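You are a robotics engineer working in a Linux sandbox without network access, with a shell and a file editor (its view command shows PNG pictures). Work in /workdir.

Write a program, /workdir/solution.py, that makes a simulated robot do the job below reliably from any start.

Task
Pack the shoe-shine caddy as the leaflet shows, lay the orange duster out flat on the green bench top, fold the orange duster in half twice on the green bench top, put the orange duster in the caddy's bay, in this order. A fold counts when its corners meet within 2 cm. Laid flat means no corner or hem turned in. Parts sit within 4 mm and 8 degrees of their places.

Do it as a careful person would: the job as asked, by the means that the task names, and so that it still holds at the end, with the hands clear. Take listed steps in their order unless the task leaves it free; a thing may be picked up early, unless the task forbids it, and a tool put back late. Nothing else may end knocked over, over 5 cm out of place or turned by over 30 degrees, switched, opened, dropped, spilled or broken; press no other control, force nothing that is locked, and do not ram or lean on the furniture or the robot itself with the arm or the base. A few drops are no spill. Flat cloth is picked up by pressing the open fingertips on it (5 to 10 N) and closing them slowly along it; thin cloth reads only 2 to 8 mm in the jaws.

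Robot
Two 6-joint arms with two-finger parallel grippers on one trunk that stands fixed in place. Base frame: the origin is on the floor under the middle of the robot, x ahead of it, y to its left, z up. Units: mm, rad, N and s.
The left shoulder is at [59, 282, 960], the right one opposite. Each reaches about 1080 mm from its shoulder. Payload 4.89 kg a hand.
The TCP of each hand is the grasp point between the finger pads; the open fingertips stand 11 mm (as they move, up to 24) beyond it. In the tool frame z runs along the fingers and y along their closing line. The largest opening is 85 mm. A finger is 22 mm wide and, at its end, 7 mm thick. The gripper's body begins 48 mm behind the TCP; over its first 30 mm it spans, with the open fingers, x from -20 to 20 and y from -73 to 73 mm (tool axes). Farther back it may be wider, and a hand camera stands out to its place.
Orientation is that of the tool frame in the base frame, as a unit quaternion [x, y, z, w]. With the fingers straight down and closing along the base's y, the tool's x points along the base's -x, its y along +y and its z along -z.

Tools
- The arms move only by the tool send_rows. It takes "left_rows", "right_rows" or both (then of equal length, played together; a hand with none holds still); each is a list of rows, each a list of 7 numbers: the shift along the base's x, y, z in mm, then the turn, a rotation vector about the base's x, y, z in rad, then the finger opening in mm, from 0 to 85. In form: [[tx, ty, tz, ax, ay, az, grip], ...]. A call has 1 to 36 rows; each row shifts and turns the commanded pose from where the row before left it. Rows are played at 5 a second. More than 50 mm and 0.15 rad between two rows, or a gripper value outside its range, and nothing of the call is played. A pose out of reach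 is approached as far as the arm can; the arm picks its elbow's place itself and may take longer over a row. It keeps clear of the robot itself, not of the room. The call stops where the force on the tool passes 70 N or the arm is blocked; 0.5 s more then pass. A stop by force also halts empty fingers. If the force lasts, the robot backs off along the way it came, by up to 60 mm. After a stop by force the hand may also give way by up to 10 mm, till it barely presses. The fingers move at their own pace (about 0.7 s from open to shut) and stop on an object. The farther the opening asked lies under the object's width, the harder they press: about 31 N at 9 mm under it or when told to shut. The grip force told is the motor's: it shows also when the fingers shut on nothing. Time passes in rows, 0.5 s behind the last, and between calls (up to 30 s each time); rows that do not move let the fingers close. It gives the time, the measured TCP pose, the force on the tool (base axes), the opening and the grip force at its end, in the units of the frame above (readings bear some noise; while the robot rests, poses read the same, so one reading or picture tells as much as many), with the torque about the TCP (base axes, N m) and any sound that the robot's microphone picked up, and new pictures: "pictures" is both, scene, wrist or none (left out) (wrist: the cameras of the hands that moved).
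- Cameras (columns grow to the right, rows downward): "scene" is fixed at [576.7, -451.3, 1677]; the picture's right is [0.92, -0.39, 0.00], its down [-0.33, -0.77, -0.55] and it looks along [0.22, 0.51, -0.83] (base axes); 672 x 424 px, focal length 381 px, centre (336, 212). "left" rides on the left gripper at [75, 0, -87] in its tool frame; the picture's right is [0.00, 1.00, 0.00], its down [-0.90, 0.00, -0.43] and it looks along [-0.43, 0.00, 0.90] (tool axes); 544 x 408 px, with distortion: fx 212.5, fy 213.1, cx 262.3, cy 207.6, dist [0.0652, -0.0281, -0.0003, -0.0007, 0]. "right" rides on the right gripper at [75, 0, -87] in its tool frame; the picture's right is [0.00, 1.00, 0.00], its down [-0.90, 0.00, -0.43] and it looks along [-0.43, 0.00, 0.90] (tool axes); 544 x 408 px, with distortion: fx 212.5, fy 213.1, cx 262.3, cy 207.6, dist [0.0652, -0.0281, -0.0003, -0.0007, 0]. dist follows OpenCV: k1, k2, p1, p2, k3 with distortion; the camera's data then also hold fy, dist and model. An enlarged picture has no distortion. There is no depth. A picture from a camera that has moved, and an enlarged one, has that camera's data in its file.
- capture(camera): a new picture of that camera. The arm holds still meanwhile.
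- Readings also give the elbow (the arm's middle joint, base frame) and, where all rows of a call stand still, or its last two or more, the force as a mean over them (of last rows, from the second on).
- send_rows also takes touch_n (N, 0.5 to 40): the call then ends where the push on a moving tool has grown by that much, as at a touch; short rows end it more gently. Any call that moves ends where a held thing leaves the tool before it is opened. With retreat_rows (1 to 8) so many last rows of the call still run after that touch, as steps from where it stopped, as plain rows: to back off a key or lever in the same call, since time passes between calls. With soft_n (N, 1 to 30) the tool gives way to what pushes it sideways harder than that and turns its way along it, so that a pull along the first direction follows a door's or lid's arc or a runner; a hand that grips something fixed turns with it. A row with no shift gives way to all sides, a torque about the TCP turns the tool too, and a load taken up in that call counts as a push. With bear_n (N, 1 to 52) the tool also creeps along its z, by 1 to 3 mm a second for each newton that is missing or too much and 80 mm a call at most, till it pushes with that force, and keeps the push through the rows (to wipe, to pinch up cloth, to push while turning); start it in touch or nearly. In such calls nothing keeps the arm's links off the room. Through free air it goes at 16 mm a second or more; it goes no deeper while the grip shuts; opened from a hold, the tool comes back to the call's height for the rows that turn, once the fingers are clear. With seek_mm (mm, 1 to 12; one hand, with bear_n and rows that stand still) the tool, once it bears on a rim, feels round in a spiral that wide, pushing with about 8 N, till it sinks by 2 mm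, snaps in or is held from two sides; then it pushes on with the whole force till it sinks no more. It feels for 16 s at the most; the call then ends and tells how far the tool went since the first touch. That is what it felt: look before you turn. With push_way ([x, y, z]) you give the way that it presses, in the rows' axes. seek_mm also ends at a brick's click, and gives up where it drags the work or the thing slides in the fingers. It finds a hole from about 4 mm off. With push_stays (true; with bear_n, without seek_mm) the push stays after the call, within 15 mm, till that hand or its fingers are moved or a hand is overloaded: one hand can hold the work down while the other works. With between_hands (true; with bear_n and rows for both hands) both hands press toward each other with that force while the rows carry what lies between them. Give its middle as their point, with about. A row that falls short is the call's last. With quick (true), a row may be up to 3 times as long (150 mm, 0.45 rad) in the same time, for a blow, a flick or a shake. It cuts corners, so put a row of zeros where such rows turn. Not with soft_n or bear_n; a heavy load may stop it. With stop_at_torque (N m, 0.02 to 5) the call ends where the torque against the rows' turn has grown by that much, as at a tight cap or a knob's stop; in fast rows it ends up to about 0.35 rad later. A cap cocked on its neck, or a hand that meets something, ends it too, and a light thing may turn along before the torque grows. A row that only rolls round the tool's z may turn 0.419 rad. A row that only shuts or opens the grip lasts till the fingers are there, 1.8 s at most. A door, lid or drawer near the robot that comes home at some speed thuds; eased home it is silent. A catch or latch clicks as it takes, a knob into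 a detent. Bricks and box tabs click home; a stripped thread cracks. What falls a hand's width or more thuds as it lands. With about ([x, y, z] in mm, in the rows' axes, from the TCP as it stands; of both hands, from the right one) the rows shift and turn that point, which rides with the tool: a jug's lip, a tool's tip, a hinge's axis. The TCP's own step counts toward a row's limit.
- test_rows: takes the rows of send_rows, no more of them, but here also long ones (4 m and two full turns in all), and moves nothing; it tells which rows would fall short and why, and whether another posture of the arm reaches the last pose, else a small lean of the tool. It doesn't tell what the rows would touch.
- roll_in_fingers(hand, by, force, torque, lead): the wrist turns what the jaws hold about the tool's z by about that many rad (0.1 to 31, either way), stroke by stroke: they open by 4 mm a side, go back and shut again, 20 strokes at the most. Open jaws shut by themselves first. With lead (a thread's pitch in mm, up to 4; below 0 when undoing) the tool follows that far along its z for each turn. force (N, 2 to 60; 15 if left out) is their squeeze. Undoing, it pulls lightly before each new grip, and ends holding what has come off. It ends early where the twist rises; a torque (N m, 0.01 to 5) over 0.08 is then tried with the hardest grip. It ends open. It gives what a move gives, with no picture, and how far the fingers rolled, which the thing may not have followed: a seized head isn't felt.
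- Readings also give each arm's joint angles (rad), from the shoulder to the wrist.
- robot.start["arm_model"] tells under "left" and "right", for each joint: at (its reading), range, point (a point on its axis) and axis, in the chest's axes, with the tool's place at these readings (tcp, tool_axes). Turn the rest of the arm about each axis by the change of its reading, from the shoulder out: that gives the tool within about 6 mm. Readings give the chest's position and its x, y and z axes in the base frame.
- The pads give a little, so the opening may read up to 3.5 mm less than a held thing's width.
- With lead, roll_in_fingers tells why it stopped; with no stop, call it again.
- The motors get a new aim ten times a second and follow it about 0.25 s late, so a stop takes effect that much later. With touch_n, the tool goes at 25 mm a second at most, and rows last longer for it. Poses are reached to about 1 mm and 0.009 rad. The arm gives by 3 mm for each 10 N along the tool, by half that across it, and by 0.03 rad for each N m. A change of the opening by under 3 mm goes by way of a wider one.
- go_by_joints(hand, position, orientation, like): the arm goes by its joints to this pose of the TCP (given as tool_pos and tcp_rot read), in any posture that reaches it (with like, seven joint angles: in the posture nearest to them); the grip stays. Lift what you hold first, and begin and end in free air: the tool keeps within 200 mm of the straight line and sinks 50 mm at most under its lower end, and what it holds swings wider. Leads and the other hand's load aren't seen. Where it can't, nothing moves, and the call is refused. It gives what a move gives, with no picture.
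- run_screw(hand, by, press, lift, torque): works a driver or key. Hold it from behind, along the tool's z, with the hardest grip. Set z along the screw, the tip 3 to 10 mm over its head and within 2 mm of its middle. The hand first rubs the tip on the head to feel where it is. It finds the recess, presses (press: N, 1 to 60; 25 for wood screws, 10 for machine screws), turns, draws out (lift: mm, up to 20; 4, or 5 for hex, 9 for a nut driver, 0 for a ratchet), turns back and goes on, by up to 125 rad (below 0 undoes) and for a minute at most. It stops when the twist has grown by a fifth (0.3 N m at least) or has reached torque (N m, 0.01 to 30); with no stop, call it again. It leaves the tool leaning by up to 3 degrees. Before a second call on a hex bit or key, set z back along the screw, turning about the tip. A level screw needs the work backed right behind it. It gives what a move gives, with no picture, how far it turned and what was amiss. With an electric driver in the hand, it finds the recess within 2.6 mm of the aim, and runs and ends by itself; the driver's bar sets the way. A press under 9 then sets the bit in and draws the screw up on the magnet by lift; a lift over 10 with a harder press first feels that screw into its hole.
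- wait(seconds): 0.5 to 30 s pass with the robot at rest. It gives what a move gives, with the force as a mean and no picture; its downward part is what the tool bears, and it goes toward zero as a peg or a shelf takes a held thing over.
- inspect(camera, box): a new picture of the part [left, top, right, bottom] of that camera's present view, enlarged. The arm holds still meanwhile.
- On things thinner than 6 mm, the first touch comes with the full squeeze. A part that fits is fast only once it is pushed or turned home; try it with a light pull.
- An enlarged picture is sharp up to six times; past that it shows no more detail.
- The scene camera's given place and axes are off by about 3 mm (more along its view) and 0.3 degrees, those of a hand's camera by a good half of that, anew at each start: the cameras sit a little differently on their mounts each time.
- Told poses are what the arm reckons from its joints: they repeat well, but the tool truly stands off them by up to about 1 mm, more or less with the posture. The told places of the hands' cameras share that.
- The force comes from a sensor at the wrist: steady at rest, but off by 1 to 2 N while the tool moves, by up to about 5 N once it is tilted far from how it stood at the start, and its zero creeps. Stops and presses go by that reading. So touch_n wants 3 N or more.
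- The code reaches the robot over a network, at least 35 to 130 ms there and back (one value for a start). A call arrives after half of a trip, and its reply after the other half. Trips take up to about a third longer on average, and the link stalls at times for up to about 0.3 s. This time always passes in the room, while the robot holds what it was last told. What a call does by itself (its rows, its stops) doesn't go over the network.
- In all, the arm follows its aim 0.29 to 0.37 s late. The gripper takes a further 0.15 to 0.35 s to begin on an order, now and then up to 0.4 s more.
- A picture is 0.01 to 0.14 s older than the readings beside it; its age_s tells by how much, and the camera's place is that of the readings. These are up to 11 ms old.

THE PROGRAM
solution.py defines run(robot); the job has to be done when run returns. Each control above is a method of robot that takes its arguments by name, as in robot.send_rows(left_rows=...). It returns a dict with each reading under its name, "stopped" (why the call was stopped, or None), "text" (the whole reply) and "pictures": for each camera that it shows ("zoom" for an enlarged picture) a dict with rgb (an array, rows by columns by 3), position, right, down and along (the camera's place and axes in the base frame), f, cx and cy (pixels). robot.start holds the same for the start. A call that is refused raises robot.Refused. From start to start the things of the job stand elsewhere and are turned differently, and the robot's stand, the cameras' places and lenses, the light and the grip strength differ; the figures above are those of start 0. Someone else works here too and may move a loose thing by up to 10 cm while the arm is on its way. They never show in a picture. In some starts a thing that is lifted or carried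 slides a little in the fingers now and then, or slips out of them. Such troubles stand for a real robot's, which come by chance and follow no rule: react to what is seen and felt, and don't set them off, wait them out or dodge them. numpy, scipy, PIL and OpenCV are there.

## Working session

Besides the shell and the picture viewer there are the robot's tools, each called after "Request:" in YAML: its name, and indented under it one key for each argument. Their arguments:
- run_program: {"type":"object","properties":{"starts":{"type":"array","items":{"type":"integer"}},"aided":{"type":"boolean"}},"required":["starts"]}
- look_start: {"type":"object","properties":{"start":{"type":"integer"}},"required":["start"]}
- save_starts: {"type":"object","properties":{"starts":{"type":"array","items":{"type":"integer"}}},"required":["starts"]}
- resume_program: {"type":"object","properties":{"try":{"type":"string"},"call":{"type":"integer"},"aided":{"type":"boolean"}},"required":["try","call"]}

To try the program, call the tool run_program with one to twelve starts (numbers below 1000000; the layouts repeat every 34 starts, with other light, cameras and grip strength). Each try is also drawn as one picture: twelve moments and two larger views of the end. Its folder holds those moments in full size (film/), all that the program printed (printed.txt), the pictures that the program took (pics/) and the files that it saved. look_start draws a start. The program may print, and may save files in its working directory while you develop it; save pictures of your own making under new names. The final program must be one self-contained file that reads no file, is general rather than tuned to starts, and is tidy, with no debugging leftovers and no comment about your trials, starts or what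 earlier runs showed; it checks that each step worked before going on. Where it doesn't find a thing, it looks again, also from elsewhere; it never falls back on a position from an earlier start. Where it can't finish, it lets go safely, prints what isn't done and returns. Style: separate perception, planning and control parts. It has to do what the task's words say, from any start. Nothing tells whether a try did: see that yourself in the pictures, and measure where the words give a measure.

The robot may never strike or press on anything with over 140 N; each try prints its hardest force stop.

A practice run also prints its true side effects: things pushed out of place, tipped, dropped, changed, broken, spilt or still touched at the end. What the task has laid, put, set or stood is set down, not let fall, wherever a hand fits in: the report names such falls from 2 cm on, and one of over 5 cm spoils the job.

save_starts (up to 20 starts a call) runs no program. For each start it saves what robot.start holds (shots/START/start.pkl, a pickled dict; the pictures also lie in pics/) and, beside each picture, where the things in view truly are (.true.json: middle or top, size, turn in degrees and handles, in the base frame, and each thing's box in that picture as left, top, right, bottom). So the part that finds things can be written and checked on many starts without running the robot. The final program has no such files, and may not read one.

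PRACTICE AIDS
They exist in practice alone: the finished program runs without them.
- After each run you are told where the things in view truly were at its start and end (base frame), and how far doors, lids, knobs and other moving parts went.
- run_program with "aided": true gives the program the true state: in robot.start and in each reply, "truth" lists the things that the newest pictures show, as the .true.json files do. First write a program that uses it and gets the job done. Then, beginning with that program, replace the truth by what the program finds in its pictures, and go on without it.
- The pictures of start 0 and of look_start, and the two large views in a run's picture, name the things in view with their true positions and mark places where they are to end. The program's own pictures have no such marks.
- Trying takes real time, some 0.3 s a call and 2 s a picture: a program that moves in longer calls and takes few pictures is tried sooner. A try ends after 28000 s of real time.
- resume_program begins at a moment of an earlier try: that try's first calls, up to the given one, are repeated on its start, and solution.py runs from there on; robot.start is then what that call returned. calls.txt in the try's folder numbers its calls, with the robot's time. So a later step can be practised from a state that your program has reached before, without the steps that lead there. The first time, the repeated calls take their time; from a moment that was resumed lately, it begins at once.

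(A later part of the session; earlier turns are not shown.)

```bash
cd /workdir; cat src/c3_cloth.py; cat exp/cl.py exp/all.py exp/r1.py; cat mk.sh
```

```text
# ======================================================================================
# Perception: the duster
# ======================================================================================

ALONG_HEM = 13.0  # from a corner to the middle of the fingers that work on it
FLAT = 10.0  # how far a hem or corner of the flat duster may seem to fall short


def orangeness(rgb):
    """Above zero on the duster, below it on the green bench; half-way at the border."""
    rgb = rgb.astype(np.float32)
    return (rgb[..., 0] - 1.1 * rgb[..., 1]) / (rgb[..., 0] + rgb[..., 1] + 20.0)


@dataclass
class Corner:
    """A sharp tip of the duster's outline. Its two sides run from it in the outline's sense."""
    tip: np.ndarray
    before: np.ndarray
    after: np.ndarray
    score: float

    @property
    def inward(self):
        return unit(self.before + self.after)


def trace_outline(mask, grid):
    """The largest outline of a mask, anticlockwise in the base frame, a point each mm."""
    contours, _ = cv2.findContours(mask.astype(np.uint8), cv2.RETR_EXTERNAL, cv2.CHAIN_APPROX_NONE)
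    if not contours:
        return None
    line = grid.place(max(contours, key=cv2.contourArea)[:, 0, ::-1])
    if len(line) < 50:
        return None
    line = ndimage.gaussian_filter1d(line, 1.0, axis=0, mode="wrap")
    if cv2.contourArea(line.astype(np.float32), True) < 0:
        line = line[::-1]
    line = np.vstack([line, line[:1]])
    run = np.r_[0, np.cumsum(np.linalg.norm(np.diff(line, axis=0), axis=1))]
    marks = np.arange(0, run[-1], 1.0)
    return np.c_[np.interp(marks, run, line[:, 0]), np.interp(marks, run, line[:, 1])]


def fit_line(points):
    """A point of the line, its way from the first point to the last, and the misfit."""
    middle = points.mean(0)
    _, spread, axes = np.linalg.svd(points - middle, full_matrices=False)
    way = axes[0] * np.sign((points[-1] - points[0]) @ axes[0])
    return middle, way, spread[1] / np.sqrt(len(points))


def cross2(a, b):
    return a[..., 0] * b[..., 1] - a[..., 1] * b[..., 0]


def find_corners(outline):
    """The outline's tips, best first: sharp, square ones with straight sides score near 1."""
    count = len(outline)
    back, forth = np.roll(outline, 9, 0) - outline, np.roll(outline, -9, 0) - outline
    bend = np.pi - np.arctan2(cross2(forth, back), np.sum(forth * back, 1)) % (2 * np.pi)
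    peaks = (bend == ndimage.maximum_filter1d(bend, 19, mode="wrap")) & (bend > 0.6)
    corners = []
    for i in np.flatnonzero(peaks):
        sides = [outline[(i + sense * np.arange(4, 46)) % count] for sense in (-1, 1)]
        (a, way_a, _), (b, way_b, _) = [fit_line(side[:16]) for side in sides]
        if cross2(way_b, way_a) < 0.25:
            continue
        tip = a + way_a * cross2(b - a, way_b) / cross2(way_a, way_b)
        (_, before, misfit_a), (_, after, misfit_b) = [fit_line(side) for side in sides]
        opening = np.arctan2(cross2(after, before), after @ before)
        blunt = max(np.linalg.norm(outline - tip, axis=1).min() - 1.0, 0.0)
        skew = (opening - np.pi / 2) / (0.3 if opening > np.pi / 2 else 0.5)
        flaws = skew ** 2 + (blunt / 1.5) ** 2 + (misfit_a ** 2 + misfit_b ** 2) / 1.2 ** 2
        corners.append(Corner(tip if blunt < 3 else outline[i], before, after, float(1 / (1 + flaws))))
    return sorted(corners, key=lambda corner: -corner.score)


@dataclass
class Flaw:
    """A hem or corner that falls short of the full square."""
    way: np.ndarray  # out of the square
    depth: float
    spots: list  # points of the square's rim, each with the depth there


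@dataclass
class Duster:
    """The duster as it shows from above."""
    outline: np.ndarray
    whole: bool = True  # whether the sight took in all of it
    shadows: callable = None  # gives how dark the thin shadows on it are, at some points

    @staticmethod
    def oblong(middle, way, length, width):
        """How it would show, neatly folded."""
        rim = Prism(length / 2, width / 2, 0, 0).rim(0)[:, :2]
        outline = np.linspace(rim, np.roll(rim, -1, 0), 100, endpoint=False).swapaxes(0, 1).reshape(-1, 2)
        return Duster(middle + outline @ turn2(angle_of(way)).T)

    @cached_property
    def share(self):
        """The part of its full area that it covers."""
        return cv2.contourArea(self.outline.astype(np.float32)) / DUSTER_SIDE ** 2

    @cached_property
    def middle(self):
        return (self.outline.min(0) + self.outline.max(0)) / 2

    @cached_property
    def corners(self):
        return find_corners(self.outline)

    @cached_property
    def box(self):
        """The sides and the turn of the smallest box round it."""
        _, sides, degrees = cv2.minAreaRect(self.outline.astype(np.float32))
        return sides, np.radians(degrees)

    @property
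    def yaws(self):
        """The ways out of the four sides of that box."""
        return self.box[1] + np.arange(4) * np.pi / 2

    @cached_property
    def tips(self):
        """The outermost points toward the corners of that box, anticlockwise."""
        return self.outline[(self.outline @ heading(self.yaws + np.pi / 4)).argmax(0)]

    @property
    def sides(self):
        return np.linalg.norm(np.roll(self.tips, -1, 0) - self.tips, axis=1)

    @property
    def side_middles(self):
        return (np.roll(self.tips, -1, 0) + self.tips) / 2

    @property
    def diagonals(self):
        return np.linalg.norm(self.tips[:2] - self.tips[2:], axis=1)

    def inset(self, point):
        """How far a point lies inside its outline."""
        return cv2.pointPolygonTest(self.outline.astype(np.float32), tuple(map(float, point)), True)

    def misfit(self, length, width):
        """By how much its sides and diagonals differ from those of an oblong, at the most."""
        return max(np.abs(np.sort(self.sides) - (width, width, length, length)).max(),
                   np.abs(self.diagonals - np.hypot(length, width)).max())

    def is_folded(self, length, slack=0.0):
        """Whether its outline is that of the duster folded to this length: once, or twice."""
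        half = DUSTER_SIDE / 2
        if length > half:
            return self.misfit(length, half) < 18 + slack and np.all(np.sort(self.box[0]) < (half + 10.5 + slack, length + 17 + slack))
        return self.misfit(half, half) < 25 and max(self.box[0]) < half + 9.5 + slack

    def lies_in_bay(self, caddy):
        outline = into(caddy, np.c_[self.outline, np.zeros(len(self.outline))])
        return BAY.side_distance(outline).max() < 4 and 0.2 < self.share < 0.28 and self.misfit(DUSTER_SIDE / 2, DUSTER_SIDE / 2) < 28

    @property
    def open(self):
        """Whether it lies spread out, but for its hems and corners."""
        return self.share > 0.78 and self.sides.min() > 0.7 * DUSTER_SIDE and self.sides.max() < DUSTER_SIDE + 25

    def reach(self, yaw, across):
        """Where the outline begins and ends along a way, on a line so far to its left."""
        local = self.outline @ turn2(yaw)
        off = np.abs(local[:, 1] - across)
        along = local[off < off.min() + 1.0, 0]
        return along.min(), along.max()

    @cached_property
    def flaws(self):
        """How far each hem and each corner may be turned in. What a width lacks is laid to both its ends."""
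        flaws = []
        for yaw in self.yaws:
            across = self.outline @ left_of(heading(yaw))
            stations = np.linspace(across.min() + 18, across.max() - 18, 4)
            spans = np.array([self.reach(yaw, y) for y in stations])
            depths = DUSTER_SIDE - np.ptp(spans, axis=1)
            rim = np.c_[spans[:, 0] + DUSTER_SIDE, stations] @ turn2(yaw).T
            flaws.append(Flaw(heading(yaw), depths[1:3].max(), [spot for spot in zip(rim, depths) if spot[1] > 4]))
        for yaw in self.yaws + np.pi / 4:
            chord = (self.outline @ heading(yaw)).max() - 20
            low, high = self.reach(yaw - np.pi / 2, chord)
            depth = (high - low) / 2 - 20
            flaws.append(Flaw(heading(yaw), depth, [(turn2(yaw) @ (chord + 20 + depth, -(low + high) / 2), depth)]))
        return flaws

    def flap_shows(self, flaw):
        """Whether something lies turned in on top there: its edge then casts a shadow."""
        aside = np.arange(-10, 11, 5)[:, None] * left_of(flaw.way)
        bands = (rim - (depth + np.arange(3, depth + 14))[:, None, None] * flaw.way + aside for rim, depth in flaw.spots)
        return any(np.median(self.shadows(band).max(0)) > 0.1 for band in bands)

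    @property
    def turned_in(self):
        if not self.open:
            return np.inf
        return max(0.7 * self.misfit(DUSTER_SIDE, DUSTER_SIDE), *(flaw.depth for flaw in self.flaws))

    def lanes(self, way):
        """The ends and the middle of the side that faces a way, and the way square out of that side."""
        side = np.argmax((np.roll(self.tips, -1, 0) - self.tips) @ left_of(way) / self.sides)
        a, b = self.tips[side], self.tips[(side + 1) % 4]
        along = unit(b - a)
        return [a + ALONG_HEM * along, (a + b) / 2, b - ALONG_HEM * along], -left_of(along)

    def curl(self, rim, outward):
        """How far in from a point of the rim the shadow of a turned-back hem or fold lies; 0 if there is none."""
        depths = np.arange(6, 92)
        lane = rim - depths[:, None, None] * outward + np.arange(-6, 7, 3)[:, None] * left_of(outward)
        shadow = np.median(ndimage.maximum_filter1d(self.shadows(lane), 5, axis=0), axis=1)
        return depths[shadow > 0.14].max(initial=2) - 2


def thin_shadows(rgb, mask):
    """How much darker than its surroundings each pixel well inside a mask is."""
    light = cv2.GaussianBlur(np.log(rgb[..., :2].sum(2, dtype=np.float32) + 10), (0, 0), 1.0)
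    core = ndimage.binary_erosion(mask, iterations=4)
    return (ndimage.grey_closing(light * core, 11) - light) * core


def find_duster(sight, scene, z):
    """The duster's outline on the level plane at height z, or None."""
    hidden, wooden = sight.hidden.copy(), np.zeros_like(sight.hidden)
    for frame, piece in scene.things():
        sight.cover(wooden if piece in (BAY, *BAY_WALLS) else hidden, out_of(frame, piece.corners))
    orange = sight.likeness["orange"]
    if not (orange > 0.7).any():
        return None
    warmth = sight.tones[..., 1] + 0.35 * sight.tones[..., 0]  # the same in light and in shade
    warmer_than_wood = warmth - np.median(warmth[orange > 0.7]) + 0.1
    dye = np.where(wooden, warmer_than_wood > 0, orange + sight.likeness["brown"] + sight.likeness["red"])
    border = np.where(wooden, warmer_than_wood, orangeness(sight.rgb) - 0.03)

    def dyed_patch(grid, iterations):
        points = grid.points(z)
        dyed = (sight.sample(dye, points) > 0.5) & sight.shows(points, hidden) & scene.on_bench(points[..., :2], -3)
        return largest_patch(ndimage.binary_opening(dyed, iterations=iterations)), points

    coarse = Grid(scene.bench - 20, scene.bench + BENCH_SIZE, 4.0)
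    patch, points = dyed_patch(coarse, 1)
    if sight.sample(orange, points)[patch].sum() * coarse.step ** 2 < 2000:
        return None
    grid = Grid(points[patch].min(0)[:2] - 120, points[patch].max(0)[:2] + 120, 1.0)
    patch, points = dyed_patch(grid, 2)
    mask = ndimage.binary_dilation(patch, iterations=4) & (sight.sample(border, points) > 0)
    mask = ndimage.binary_opening(ndimage.binary_fill_holes(ndimage.binary_closing(mask, iterations=2)))
    outline = trace_outline(mask, grid)
    cut = ndimage.binary_dilation(mask, iterations=3) & ~sight.shows(points)
    shadows = partial(grid.read, thin_shadows(sight.sample(sight.rgb, points), mask))
    return None if outline is None else Duster(outline, not cut.any(), shadows)
import json
BUDGET=[1500,1350]
def vary(F): pass
def job(place):
    T={}
    for c in ('scene','left','right'):
        for s in (START%34,START%34+34):
            for t in json.load(open(f'/workdir/shots/{s}/pics/000_{c}.true.json'))['things']: T[t['name']]=t
    for p,hole in zip(place.scene.parts,[h for k in LEAFLET_ORDER for h in k.holes]):
        p.hole=hole; t=T.get(p.name)
        if t: p.frame=frame_at((*t['centre'][:2],740),np.radians(t['yaw']))
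    while True:
        F=Folder(place); vary(F); F.finish(); print('DONE')
_spread=Folder.spread
def spread_(self,handling):
    CUR['k']=CUR.get('k',START)+1; GLIDE['step']=(35,18)[CUR['k']%2]; print('    step',GLIDE['step']); _spread(self,handling)
Folder.spread=spread_
SPY=PLACE=None; STRAY=[]; SEEN=[]; REC=[]; CUR={}; BUDGET=[1500,4200]; VERB=0
np.set_printoptions(precision=1,suppress=True,linewidth=200)
def ints(a): return np.round(a).astype(int).tolist()
def own(): return np.array(SPY.truth['orange duster']['own_corners'])
def which(p):
    d=np.linalg.norm(own()[:,:2]-p[:2],axis=1); return f'{d.argmin()}' if d.min()<22 else '-'
def gaps(way):
    C=own(); pairs=min(([(0,1),(2,3)],[(0,3),(1,2)]),key=lambda ps:sum(np.linalg.norm(C[i]-C[j]) for i,j in ps))
    out=[]
    for i,j in sorted(pairs,key=lambda p:-C[p[0],1]):
        v=(C[i]-C[j])*np.sign(C[i,2]-C[j,2]+1e-3); out.append(ints([v[:2]@way,v[:2]@left_of(way),v[2]]))
    return out
def spreadof(): C=own(); return f'SPREAD {np.linalg.norm(C[:,None]-C,axis=2).max():.0f} xy {np.linalg.norm(C[:,None,:2]-C[:,:2],axis=2).max():.0f}'
def packet(way,spine):
    C=own(); P=(C-C[C[:,2].argmin()])[np.argsort(C[:,2])]; return spreadof(),ints(np.c_[P[:,:2]@way,P[:,:2]@spine,P[:,2]][1:])
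def record(kind,**k):
    t=SPY.truth['orange duster']; REC.append(dict(kind=kind,after=dict(n=SPY.n,C=own(),open=t['lies_open'],top=t['top_z']),**k)); pickle.dump(REC,open('rec.pkl','wb'))
def keep(tag,part,sights,xy):
    sc=PLACE.scene
    STRAY.append(dict(tag=tag,n=SPY.n,name=part.name,xy=xy,truth=SPY.truth.get(part.name),caddy=sc.caddy,bench=sc.bench,leaflet=[(f,(p.half_length,p.half_width,p.low,p.high,p.rounding,p.middle)) for f,p in sc.leaflet],
        parts=[(p.frame,p.hole,p.packed) for p in sc.parts],sights=[{k:v for k,v in s.__dict__.items() if k not in('tones','likeness')} for s in sights])); pickle.dump(STRAY,open('stray.pkl','wb'))
def note(tag,part=None,*a):
    try: note_(tag,part,*a)
    except Exception as e: print('note failed',tag,repr(e))
    if tag in('seen','trip') and (SPY.n>BUDGET[0] or time.time()-SPY.t0>BUDGET[1]): raise KeyError('budget')
def note_(tag,part=None,*a):
    R=SPY; H=PLACE.hands; t=R.truth.get(part.name) if part else None; head=f"[{R.n} {R.last['clock']:.0f} r{time.time()-R.t0:.0f}] {tag} {part.name if part else ''}"
    if tag=='pick':
        fr,found,st=a; g=st.grasp
        print(head,f"yaw {st.pose.yaw:.2f} open {st.opening} found {found:.2f} moved",fr[:2,3]-part.frame[:2,3],'err',out_of(fr,part.kind.middle)-t['centre'], '' if part.kind.round else f"{np.degrees(wrap(yaw_of(fr)-np.radians(t['yaw']),np.pi)):.1f}")
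    elif tag=='gripped': print(head,R.last[a[0]+'_gripper_width'],R.last[a[0]+'_gripper_force'],R.last[a[0]+'_force'])
    elif tag=='held':
        hold,found,st=a; g=st.grasp; pose=H.pose(g.hand); nom=pose.frame@g.hold; now=pose.frame@hold
        print(head,f'found {found:.2f} tip {st.tip:.2f} foot shift',now[:3,3]-nom[:3,3],f'tilt {np.degrees(np.arccos(min(1,now[:3,2]@nom[:3,2]))):.1f}','true',(t['centre']-out_of(nom,g.kind.middle),t['tilt']))
        R.extra.append((R.n,part.name,pose.frame,g.hold,H.mounts[g.hand],H.width(g.hand),t))
    elif tag=='caddy':
        c=R.truth['shoe-shine caddy']; print(head,f'found {a[1]:.2f} moved',a[0][:2,3]-PLACE.scene.caddy[:2,3],'err',a[0][:2,3]-c['centre'][:2],f'yaw {np.degrees(yaw_of(a[0])):.2f}')
    elif tag in('down','seek','slide'): print(head,H.pose(a[0]).pos-a[1].pos,R.last[a[0]+'_force'],R.last[a[0]+'_ft_torque'],(a[2] or '')[:30])
    elif tag=='surveyed': print(head,[(p.name[:3]+p.name[-3:],None if p.frame is None else np.round(np.linalg.norm(p.frame[:2,3]-R.truth[p.name]['centre'][:2]),1).item()) for p in PLACE.scene.loose if p.frame is None or np.linalg.norm(p.frame[:2,3]-R.truth[p.name]['centre'][:2])>4])
    elif tag=='wide': keep(tag,part,*a); print(head,len(a[0]),'spot err',a[1]-t['centre'][:2],'true z',t['centre'][2],'tilt',t['tilt'])
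    elif tag=='cores': pass
    elif tag=='stray':
        sights,xy,fits=a; keep(tag,part,sights,xy)
        print(head,len(sights),'spot err',xy-t['centre'][:2],*[f"| err {out_of(fr,part.kind.middle)-t['centre']} tilt {np.degrees(tilt_of(fr)):.0f} merit {me:.2f} found {fo:.2f}" for fr,me,fo in fits])
    elif tag=='trip':
        p=a[0]; print(head,p and f'{p.pick.grasp.hand} pitch {p.pick.grasp.pitch:.2f} grip {p.pick.grasp.grip:.0f} seats {p.seats} put tilt {tilt_of(p.put.frame):.1f} cost {p.cost:.0f}')
    elif tag=='left':
        c=R.truth['shoe-shine caddy']
        print(head,f'packed {part.packed} found {a[2]:.2f}',a[1][:2,3]-PLACE.scene.seat(part)[:2,3],'true in caddy',turn2(-np.radians(c['yaw']+90))@(np.array(t['centre'][:2])-c['centre'][:2])-part.hole,'foot',t['foot_top_z'][0],'tilt',t['tilt'])
    elif tag=='seen':
        d=a[0]; t=R.truth['orange duster']; C=own(); SEEN.append((R.n,d.outline,t,H.mounts))
        if d.open: x=f"in {d.turned_in:.0f} true {ints(np.linalg.norm(C-np.roll(C,-1,0),axis=1)-270)} z {ints(C[:,2]-741)}"
        elif min(d.misfit(270,135),d.misfit(135,135))<25: x=f"{ints(np.r_[d.sides,d.diagonals])} box {ints(d.box[0])} top {t['top_z']}"
        else: x=' '.join(f'{which(k.tip)}:{k.score:.1f}' for k in d.corners[:4])
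        print(head,f"{d.share:.2f}/{t['lies_open']}",x,'' if d.whole else 'CUT')
    elif tag=='plan': CUR['plan']=' '.join(f"{h[0]}:{which(p.edge)}" for h,p in a[0].pinches.items())
    elif tag=='pinched': print(head,CUR['plan'],*[f"w{H.width(h)} g{H.squeeze(h):.0f}" for h,p in a[0].pinches.items()])
    elif tag=='laid': CUR['w']=H.width(next(iter(a[0].paths))); print(head,CUR['w'])
    elif tag=='flaw': print('    wipe',f"{np.degrees(wrap(angle_of(a[0].way)-a[1].yaw)):.0f}deg",ints([d for _,d in a[0].spots]))
    elif tag=='flat': print('FLAT')
    elif tag=='turned': CUR['spine']=a[1]
    elif tag=='neaten':
        d,way,length,F=a; rims,out=d.lanes(way); curls=[int(d.curl(r,out)) for r in rims]
        if length>200: record('fold1',way=way); print('FOLD1',curls,*gaps(way),d.is_folded(length,F.slack))
        else: record('fold2',way=way,spine=CUR['spine']); print('FOLD2',curls if (rims[0]-rims[2])@CUR['spine']<0 else curls[::-1],*packet(way,CUR['spine']),d.is_folded(length,F.slack))
    elif tag=='stowed':
        hd,d,F,way,spine=a; (h,p),=hd.pinches.items(); print('    turn',round(hd.paths[h][-1].yaw-hd.grips[h].yaw,1)); T=turn2(hd.paths[h][-1].yaw-hd.grips[h].yaw); way,spine=T@way,T@spine; record('stow',way=way,spine=spine)
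        print('STOWED',*packet(way,spine),'wall',ints(BAY.side_distance(into(F.scene.caddy,np.c_[d.outline,0*d.outline[:,0]])).max()),'turn',ints(np.degrees(wrap(d.yaws[0]-yaw_of(F.scene.caddy),np.pi/2))),d.lies_in_bay(F.scene.caddy))
    else: print(head,*a)
def job(place): Packer(place).pack(); print('PACKED'); Folder(place).finish(); print('DONE')
def run(robot):
    global SPY,PLACE
    SPY=R=Spy(robot); PLACE=place=Workplace(R); R.extra=[]; sc=place.scene
    try:
        place.get_bearings(); b=np.array(R.truth['green bench top']['top'][:2])
        print('bench',b,'err',sc.bench-b+[355,695],'caddy err',sc.caddy[:2,3]-b+[135,110],'leaflet',len(sc.leaflet))
        job(place)
    except (Trouble,KeyError) as e: print('GAVE UP',repr(e))
    except Exception:
        import traceback; print(traceback.format_exc())
    finally:
        pickle.dump(R.extra,open('extra.pkl','wb')); pickle.dump(SEEN,open('seen.pkl','wb')); R.save(); print('real',time.time()-R.t0)
def again(robot,run='090'):
    name=f'{run}_start{START}'; F=resume(robot,name); SPY.extra=[]
    c=[t for n,_,_,_,r in [(*h[:3],0,h[3]) for h in pickle.load(open(f'/workdir/runs/{name}/hist.pkl','rb'))] for t in r.get('truth',[]) if t['name']=='shoe-shine caddy'][-1]
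    F.scene.caddy=frame_at((*c['centre'][:2],740),np.radians(c['yaw']+90)); SPY.truth[c['name']]=c
    for p,hole in zip(F.scene.parts,[h for k in LEAFLET_ORDER for h in k.holes]): p.packed=True; p.hole=hole
    return F,name
def experiment(robot):
    F,name=again(robot); DRAG.update(pop())
    r=[x for x in pickle.load(open(f'/workdir/runs/{name}/rec.pkl','rb')) if x['kind']=='fold2'][-1]
    F.expected=np.array(SPY.truth['orange duster']['centre'][:2]); d=F.look(8); print(*packet(r['way'],r['spine']))
    stow_drag(F,d,r['way'],r['spine'])
#!/bin/bash
# mk.sh exp/file... : build an experiment as solution.py
cd /workdir; cat src/[a-y]*.py exp/dev.py "$@" > solution.py; python3 tmp/lint.py solution.py && echo built
```

```bash
cd /workdir; cat src/g_control.py src/h_work.py src/i_pack.py
```

```text
# ======================================================================================
# Control
# ======================================================================================

class Trouble(Exception):
    """A step that did not go as planned."""


class NoWay(Trouble):
    """A move that was not begun, as nothing clear leads there."""


class Hands:
    """Moves the two hands along straight lines between poses and keeps their readings."""

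    ROWS_A_CALL = 36

    def __init__(self, robot):
        self.robot = robot
        self.reading = robot.start
        self.arms = {hand: Arm(robot.start, hand) for hand in HANDS}
        self.mounts = {}
        self.opening = {hand: 0.0 if self.squeeze(hand) > 5 else min(self.width(hand), 85.0)
                        for hand in HANDS}

    def pose(self, hand):
        return self.arms[hand].pose_from(self.reading, hand)

    def width(self, hand):
        return self.reading[hand + "_gripper_width"]

    def squeeze(self, hand):
        return self.reading[hand + "_gripper_force"]

    def holds(self, hand):
        """Whether the jaws are shut on something."""
        return self.opening[hand] == 0 and self.width(hand) > 0.8

    def force(self, hand):
        return np.array(self.reading.get(hand + "_mean force", self.reading[hand + "_force"]))

    def send(self, rows, **options):
        """Play rows given by hand; tells why the robot stopped, or None."""
        count = len(next(iter(rows.values())))
        for first in range(0, count, self.ROWS_A_CALL):
            part = {hand + "_rows": np.round(some[first:first + self.ROWS_A_CALL], 4).tolist()
                    for hand, some in rows.items()}
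            self.reading = self.robot.send_rows(**part, **options)
            for hand in rows:
                self.opening[hand] = part[hand + "_rows"][-1][6]
            if self.reading["stopped"]:
                return self.reading["stopped"]
        return None

    def rows_along(self, paths, opening, step, rest):
        """Rows that take each hand through its poses, all hands in step."""
        poses = {hand: [self.pose(hand)] for hand in paths}
        for goals in zip(*paths.values()):
            legs = {hand: (poses[hand][-1], goal) for hand, goal in zip(paths, goals)}
            count = max(max(np.linalg.norm(b.pos - a.pos) / step, a.turn_to(b) / 0.14)
                        for a, b in legs.values())
            count = max(1, int(np.ceil(count)))
            for hand, (a, b) in legs.items():
                poses[hand] += [a.toward(b, (i + 1) / count) for i in range(count)]
        rows = {}
        for hand, line in poses.items():
            grip = opening.get(hand, self.opening[hand])
            line = line + [line[-1]] * rest
            rows[hand] = np.array([[*(b.pos - a.pos), *Rotation.from_matrix(b.rot @ a.rot.T).as_rotvec(), grip]
                                   for a, b in zip(line, line[1:])])
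        return rows

    def move(self, paths, opening=None, step=48.0, rest=0, **options):
        """Go through the poses given by hand; tells why the robot stopped, or None."""
        return self.send(self.rows_along(paths, opening or {}, step, rest), **options)

    def work_jaws(self, openings, **options):
        """Go through the openings given by hand, standing still."""
        return self.send({hand: np.array([[0, 0, 0, 0, 0, 0, w] for w in widths], float)
                          for hand, widths in openings.items()}, **options)

    def sight(self, hand, box=None):
        """What a hand's camera shows, all of it or a box enlarged."""
        if box is None:
            picture = self.robot.capture(camera=hand)["pictures"][hand]
        else:
            picture = self.robot.inspect(camera=hand, box=[int(v) for v in box])["pictures"]["zoom"]
        sight = Sight(picture, self.mounts.get(hand, np.eye(4)))
        for piece in finger_pieces(self.width(hand)):
            sight.cover(sight.hidden, out_of(self.pose(hand).frame, piece.corners))
        return sight

    def close_up(self, hand, points):
        """An enlarged sight that takes in these points."""
        lens = self.robot.start["pictures"][hand]
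        start = self.arms[hand].pose_from(self.robot.start, hand)
        view = View(lens)
        pixels = view.project(out_of(start.frame, into(self.pose(hand).frame, points)))
        low, high = np.clip([pixels.min(0), pixels.max(0)], 0, view.size)
        size = view.size * np.clip(((high - low) / view.size).max(), 0.2, 1.0)
        corner = np.clip((low + high - size) / 2, 0, view.size - size)
        return self.sight(hand, [*corner, *(corner + size)])


class Workplace:
    """Leads the hands round the things on the bench and keeps the scene up to date."""

    FREE_OF_FINGERS = (100, 0, 425, 243)
    # Two rounds of spots to look at, in the caddy's frame.
    SURVEY = (((-110, -260), (-110, -430), (70, -430), (220, -370), (90, -240)),
              ((0, -330), (-100, 0), (120, 0), (300, -250), (-100, 260), (150, 260)))

    def __init__(self, robot):
        self.hands = Hands(robot)
        self.arms = self.hands.arms
        self.scene = Scene([Part(kind, colour) for kind in LEAFLET_ORDER for colour in kind.colours])
        self.chance = np.random.default_rng(0)

    def obstacles(self, hand, but=None):
        """What a hand has to keep clear of once the other one is parked."""
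        return obstacles_for(self.arms, self.scene, hand, but)

    def follow(self, paths, **options):
        """Go through poses in free air."""
        stop = self.hands.move(paths, **options)
        if stop or any(np.linalg.norm(self.hands.pose(hand).pos - way[-1].pos) > 14 for hand, way in paths.items()):
            raise Trouble(stop or "a hand fell short of its goal")

    def lead(self, hand, goal, opening):
        """Take an empty hand to a pose, round the other one as it stands."""
        arm, start = self.arms[hand], self.hands.pose(hand)
        if np.linalg.norm(start.pos - goal.pos) < 3 and start.turn_to(goal) < 0.03:
            return
        obstacles = obstacles_for(self.arms, self.scene, hand, other_at=self.hands.pose(other(hand)))
        way = plan_way(arm, start, goal, max(opening, self.hands.width(hand)), obstacles)
        if way is None:
            raise NoWay(f"no clear way for the {hand} hand")
        self.follow({hand: way}, opening={hand: opening}, rest=1)

    def park(self, hand):
        self.lead(hand, parked_pose(self.arms[hand], self.scene), 85.0)

    def travel(self, hand, goal, opening=85.0):
        """Take an empty hand to a pose, the other one out of its way."""
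        self.park(other(hand))
        self.lead(hand, goal, opening)

    def bring(self, goals, opening):
        """Take one empty hand or both to their poses."""
        starts = {hand: self.hands.pose(hand) for hand in goals}
        if all(np.linalg.norm((starts[hand].pos - goal.pos)[:2]) < 110 for hand, goal in goals.items()) and len(goals) > 1:
            paths = {hand: [starts[hand].toward(goal, share) for share in (0.25, 0.5, 0.75, 1)] for hand, goal in goals.items()}
            if paths_are_clear(self.arms, self.scene, paths, 85):
                self.follow({hand: [goal] for hand, goal in goals.items()}, opening=dict.fromkeys(goals, opening))
                return
        first, *second = sorted(goals, key=lambda hand: np.linalg.norm(self.hands.pose(hand).pos - goals[hand].pos))
        self.travel(first, goals[first], opening)
        for hand in second:
            self.lead(hand, goals[hand], opening)

    def rise(self, hand, by):
        """Draw a hand straight up, and toward its shoulder where it could not reach otherwise."""
        arm, pose = self.arms[hand], self.hands.pose(hand)
        inward = at(unit((arm.base - pose.pos)[:2]), 0)
        ways = [[pose.moved(30 * UP), pose.moved(by * UP + back * inward)] for back in (0, 15, -15, 40)]
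        self.hands.move({hand: next((way for way in ways if arm.reaches(way[-1])), ways[0][:1])}, step=25)

    def let_go(self):
        """Lower whatever a hand still holds till it touches, open the jaws, and lift the hands off the work."""
        hands = self.hands
        for hand in HANDS:
            if hands.holds(hand):
                hands.work_jaws({hand: [0, 0]})
            if hands.holds(hand):
                hands.move({hand: [hands.pose(hand).at_height(BENCH_Z + 25)]}, step=10, touch_n=4)
                hands.work_jaws({hand: [min(hands.width(hand) + 12, 85)] * 2})
            if hands.pose(hand).pos[2] < BENCH_Z + 140:
                self.rise(hand, 90)

    def go_to_look(self, hand, target, distance, turn=0.0):
        """Bring a hand's camera over a point; tells whether the arm can do that."""
        poses = look_poses(self.arms[hand], at(target, BENCH_Z), distance, self.obstacles(hand), turn)
        for pose in itertools.islice(poses, 0, 7, 3):
            try:
                self.travel(hand, pose)
                return True
            except NoWay:
                continue
        return False

    def look(self, hand, target, distance, turn=0.0):
        """Sights from over a point: one, or none where the arm can't get there."""
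        return [self.hands.sight(hand, self.FREE_OF_FINGERS)] if self.go_to_look(hand, target, distance, turn) else []

    def nearer_hand(self, xy):
        return min(HANDS, key=lambda hand: np.linalg.norm(self.arms[hand].base[:2] - xy[:2]) + 120 * (hand == "left"))

    def get_bearings(self):
        """Find the caddy, the bench and the leaflet from high above, and learn how the cameras sit."""
        scene, sights, best = self.scene, [], 0.65
        for target in ((540, -80), (720, -120), (450, -130), (600, 100), (850, 0)):
            if best < 0.8 and self.go_to_look("right", target, 560, turn=-0.4):
                sights.append(self.hands.sight("right"))
                caddy, found = find_caddy(sights[-1], scene)
                if found > best:
                    scene.caddy, best = caddy, found
        if scene.caddy is None:
            raise Trouble("the caddy is not to be seen")
        for spot in ((170, 0, 0), (-100, -330, 0)):
            scene.bench = find_bench(sights)
            if self.go_to_look("right", out_of(scene.caddy, spot), 520, turn=-0.3):
                sights.append(self.hands.sight("right"))
        scene.bench = find_bench(sights)
        scene.leaflet = min(filter(None, (find_leaflet(sight, scene) for sight in sights)),
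                            key=lambda pieces: pieces[0][1].half_width, default=[])
        for hand in HANDS:
            self.calibrate(hand)

    def calibrate(self, hand):
        """Learn how a hand's camera sits by looking at the caddy from several sides."""
        target = out_of(self.scene.caddy, (60, 0, 0))
        for _ in range(2):
            sights = [sight for distance, turn in ((260, -1.9), (400, 0.0), (260, 1.4))
                      for sight in self.look(hand, target, distance, turn)]
            mount, caddy, found = fit_mount(sights, self.scene.caddy)
            if len(sights) > 1 and found > 0.6:
                self.hands.mounts[hand], self.scene.caddy = mount, caddy
                return
            self.refind_caddy(hand)
        raise Trouble(f"the {hand} camera can't make out the caddy")

    def refind_caddy(self, hand):
        for distance, turn in ((480, 0.0), (560, 0.8)):
            if self.go_to_look(hand, out_of(self.scene.caddy, (-60, 0, 0)), distance, turn):
                caddy, found = find_caddy(self.hands.sight(hand), self.scene)
                if found > 0.65:
                    self.scene.caddy = caddy
                    return
        raise Trouble("the caddy is lost from sight")

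    def check_caddy(self, hand):
        """Make sure that the caddy stands where it did, else find it anew."""
        for sight in self.look(hand, self.scene.caddy[:2, 3], 420):
            caddy, found = fit_caddy(sight, self.scene)
            note("caddy", None, caddy, found)
            if found > 0.6:
                self.scene.caddy = caddy
                return
        self.refind_caddy(hand)

    def check_parts(self, sight):
        """Forget the places of loose parts that the sight shows not to be there."""
        for part in self.scene.loose:
            shown = None if part.frame is None else top_shown(sight, part.kind, part.frame)
            if shown is not None and shown < 0.75:
                part.lose(part.frame[:2, 3])

    def spots_round(self, hand, xy):
        """Three spots round a point, from over which it shows from different sides; other ones each time."""
        outward = angle_of(xy - self.arms[hand].base[:2]) + self.chance.uniform(-0.4, 0.4)
        return xy + np.array([(20, 135), (-110, 0), (20, -135)]) @ turn2(outward).T

    def search(self, part, spots):
        """Look for a part that may lie anyhow, round one spot after the other."""
        tried = []
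        for spot in spots:
            hand = self.nearer_hand(spot)
            sights = [sight for target in self.spots_round(hand, spot) for sight in self.look(hand, target, 420)]
            note("wide", part, sights, spot)
            for xy in stray_spots(sights, self.scene, part, spot):
                if part.frame is None and all(np.linalg.norm(xy - before) > 25 for before in tried):
                    tried.append(xy)
                    part.frame = find_stray(self.look_closely(xy), self.scene, part, xy)
            if part.frame is not None:
                return

    def look_closely(self, xy):
        hand, box = self.nearer_hand(xy), Prism.disc(65, BENCH_Z, BENCH_Z + 80, tuple(xy)).corners
        return [self.hands.close_up(hand, box) for target in self.spots_round(hand, xy) if self.go_to_look(hand, target, 300)]

    def survey(self):
        """Search the bench for the upright parts whose place is not known, beside the caddy first."""
        scene, sights = self.scene, []
        for spots in self.SURVEY:
            for spot in spots:
                sights += self.look("right" if spot[1] <= 0 else "left", out_of(scene.caddy, at(spot, 0)), 400)
            for sight in sights:
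                self.check_parts(sight)
            find_parts(sights, scene)
            if not scene.missing:
                return


# ======================================================================================
# The job: packing the caddy
# ======================================================================================

class Packer:
    """Seats the parts in the leaflet's order."""

    TRIES = 9

    def __init__(self, place):
        self.place, self.hands, self.scene = place, place.hands, place.scene
        self.sought = set()  # parts that the last search did not find

    def pack(self):
        place, scene = self.place, self.scene
        read_dots(place.look("right", out_of(scene.caddy, (100, 0, 0)), 330), scene)
        for kind in LEAFLET_ORDER:
            while parts := [part for part in scene.loose if part.kind is kind]:
                self.pack_part(choose_next(place.arms, scene, parts))

    def pack_part(self, part):
        for _ in range(self.TRIES):
            try:
                self.make_trip(part)
            except Trouble as trouble:
                print(f"{part.name}: {trouble}; looking again")
                self.place.let_go()
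            if part.packed:
                return
        raise Trouble(f"the {part.name} is not in its place")

    def locate(self, part):
        """Make sure where the part and its neighbours stand."""
        place, scene = self.place, self.scene
        if part.frame is not None:
            for sight in place.look(place.nearer_hand(part.frame[:2, 3]), part.frame[:2, 3], 340):
                place.check_parts(sight)
        if part.frame is None and part.last is not None:
            place.search(part, [part.last])
        if part.frame is None or not scene.missing <= self.sought:
            note("survey", part, [one.name for one in scene.loose if one.frame is None])
            place.survey()
            self.sought = scene.missing
            note("surveyed", part)
        if part.frame is None:
            place.search(part, [out_of(scene.caddy, at(spot, 0))[:2] for spots in place.SURVEY for spot in spots])
        if part.frame is None:
            raise Trouble("not to be seen")

    def make_trip(self, part):
        self.locate(part)
        part.packed = self.scene.is_seated(part, part.frame)
        if part.packed:
            return
        planner = TransferPlanner(self.place.arms, self.scene, part)
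        trip = planner.plan()
        note("trip", part, trip)
        if trip is None:
            part.lose(part.frame[:2, 3])
            raise Trouble("no way to move it")
        before = part.frame
        origin = self.take(part, trip.pick)
        try:
            self.carry(part, trip.put)
            if not trip.seats:
                self.set_down(part, trip.put)
                part.frame, part.relayed = settled(part.kind, trip.motion @ before), not tilt_of(before)
            elif not self.seat(part, trip.put):
                self.put_back(part, [*itertools.islice(planner.havens(origin.grasp), 6), origin])
        except Trouble as trouble:
            note("trouble", part, trouble)
            if self.holds(origin.grasp):
                self.put_back(part, [origin])
                self.place.refind_caddy(origin.grasp.hand)
            raise

    def put_back(self, part, stands):
        """Set the held part down at the first stand that it can be carried to. It may have slid in the jaws."""
        for stand in stands:
            try:
                self.carry(part, stand)
            except NoWay:
                continue
            break
        self.set_down(part, stand)
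        part.lose(stand.frame[:2, 3])

    def holds(self, grasp):
        return self.hands.holds(grasp.hand) and -4.5 < self.hands.width(grasp.hand) - grasp.width < 2.5

    def take(self, part, stand):
        """Close the jaws on a part; gives the stand as it truly was."""
        hands, hand, kind = self.hands, stand.grasp.hand, part.kind
        self.place.travel(hand, hover(self.place.arms[hand], stand.pose), stand.opening)
        sight = hands.close_up(hand, out_of(part.frame, kind.foot.corners * 1.3))
        frame, found = fit_part([sight], kind, part.frame)
        note("pick", part, frame, found, stand)
        stand = stand.carried_to(frame @ np.linalg.inv(part.frame) @ stand.frame)
        part.lose(out_of(frame, kind.middle))
        if (top_shown(sight, kind, frame) or 0) < 0.8 or found < 0.5:
            raise Trouble("it is not where it was")
        self.place.follow({hand: [stand.pose.at_height(hands.pose(hand).pos[2] - 10)]})
        if hands.move({hand: [stand.pose]}, step=8, touch_n=6) and hands.move({hand: [stand.pose]}, step=4, touch_n=4):
            raise Trouble("the fingers met something on the way down")
        self.settle(hand, stand.pose)
        hands.work_jaws({hand: [0, 0]})
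        note("gripped", part, hand)
        if not self.holds(stand.grasp):
            hands.work_jaws({hand: [stand.opening] * 2})
            raise Trouble("the jaws did not close on it")
        return stand

    def settle(self, hand, pose):
        for _ in range(2):
            if np.linalg.norm(self.hands.pose(hand).pos - pose.pos) > 0.6:
                self.hands.move({hand: [pose]}, rest=1)

    def check_hold(self, part, grasp, behind=0.0):
        if not self.holds(grasp):
            part.lose(self.hands.pose(grasp.hand).pos + behind)
            raise Trouble("it slipped out of the fingers")

    def convey(self, part, grasp, way):
        """Follow a way with the held part. The hand stops a little after a part has left it."""
        start = self.hands.pose(grasp.hand).pos
        try:
            self.place.follow({grasp.hand: way}, step=25, rest=1)
        finally:
            back = start - self.hands.pose(grasp.hand).pos
            self.check_hold(part, grasp, unit(back) * min(np.linalg.norm(back), 40))

    def carry(self, part, stand):
        """Bring the held part over a stand; high over the bench while other parts might stand anywhere."""
        grasp, hand = stand.grasp, stand.grasp.hand
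        obstacles = self.place.obstacles(hand, but=part) + [ANY_PART] * bool(self.scene.missing - {part})
        way = plan_carry(self.place.arms[hand], self.hands.pose(hand), stand.pose, grasp.width, obstacles, grasp.load)
        if way is None:
            raise NoWay("no clear way to carry it")
        self.convey(part, grasp, way)

    def aim(self, part, stand):
        """The pose that brings the part's foot, as the part now sits in the jaws, to a stand."""
        hands, grasp, hand = self.hands, stand.grasp, stand.grasp.hand
        pose = hands.pose(hand)
        sight = hands.close_up(hand, out_of(pose.frame @ grasp.hold, grasp.kind.foot.corners * 1.3))
        hold, found = fit_held(sight, grasp.kind, pose, grasp.hold)
        note("held", part, hold, found, stand)
        return stand.pose.moved(stand.pose.rot @ (grasp.hold - hold)[:3, 3] * (found > 0.5))

    def set_down(self, part, stand):
        hand = stand.grasp.hand
        goal = self.aim(part, stand)
        self.hands.move({hand: [goal.at_height(self.hands.pose(hand).pos[2] - 10), goal.moved(-4 * UP)]}, step=5, touch_n=4)
        self.check_hold(part, stand.grasp)
        self.release(stand)

    def release(self, stand):
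        hand = stand.grasp.hand
        self.hands.work_jaws({hand: [stand.opening] * 2})
        self.place.rise(hand, 70)

    def sight_holes(self, part, grasp):
        """Make sure where the caddy stands, looking past the held part."""
        hands, scene = self.hands, self.scene
        sight = hands.sight(grasp.hand, (62, 0, 462, 300))
        sight.cover(sight.hidden, out_of(hands.pose(grasp.hand).frame @ grasp.hold, part.kind.foot.corners * 1.1))
        caddy, found = fit_caddy(sight, scene)
        note("caddy", part, caddy, found)
        if found < 0.5:
            raise Trouble("the caddy is not where it was")
        scene.caddy = caddy

    def seat(self, part, stand):
        """Put the held part in its hole and let go; tells whether that could be done."""
        hand = stand.grasp.hand
        for _ in range(2):
            self.sight_holes(part, stand.grasp)
            seat = self.scene.seat(part)
            stand = stand.carried_to(seat)
            if self.insert(part, stand, self.aim(part, stand)):
                break
            self.carry(part, stand)
        else:
            return False
        self.release(stand)
        frame, found = fit_part([self.hands.close_up(hand, out_of(seat, part.kind.foot.corners * 1.3))], part.kind, seat)
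        part.lose(seat[:2, 3])
        part.packed = found > 0.5 and self.scene.is_seated(part, frame)
        note("left", part, hand, frame, found)
        return True

    def insert(self, part, stand, goal):
        """Lower the held part into its hole, feeling for it if need be; tells whether it is in."""
        hands, hand = self.hands, stand.grasp.hand
        press = dict(push_way=DOWN, bear_n=5)

        def high():
            self.check_hold(part, stand.grasp)
            return hands.pose(hand).pos[2] - goal.pos[2] > 2.5

        above = goal.moved((CADDY_TOP - CADDY_FLOOR + 5) * UP)
        if hands.move({hand: [above.at_height(hands.pose(hand).pos[2]), above]}, step=8, rest=1, touch_n=8):
            return False
        self.settle(hand, above)
        stop = hands.move({hand: [goal.moved(-2 * UP * (not stand.tip))]}, step=2, touch_n=6)
        note("down", part, hand, goal, stop)
        if high():
            hands.work_jaws({hand: [0, 0, 0]}, seek_mm=4, **press)
            note("seek", part, hand, goal, None)
        if high() and not part.kind.round:
            for shift in (2.5, -5.0):
                if high():
                    hands.move({hand: [hands.pose(hand).moved(shift * stand.frame[:3, 0])]}, step=1, rest=2, **press)
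                    note("slide", part, hand, goal, None)
        return not high()
```

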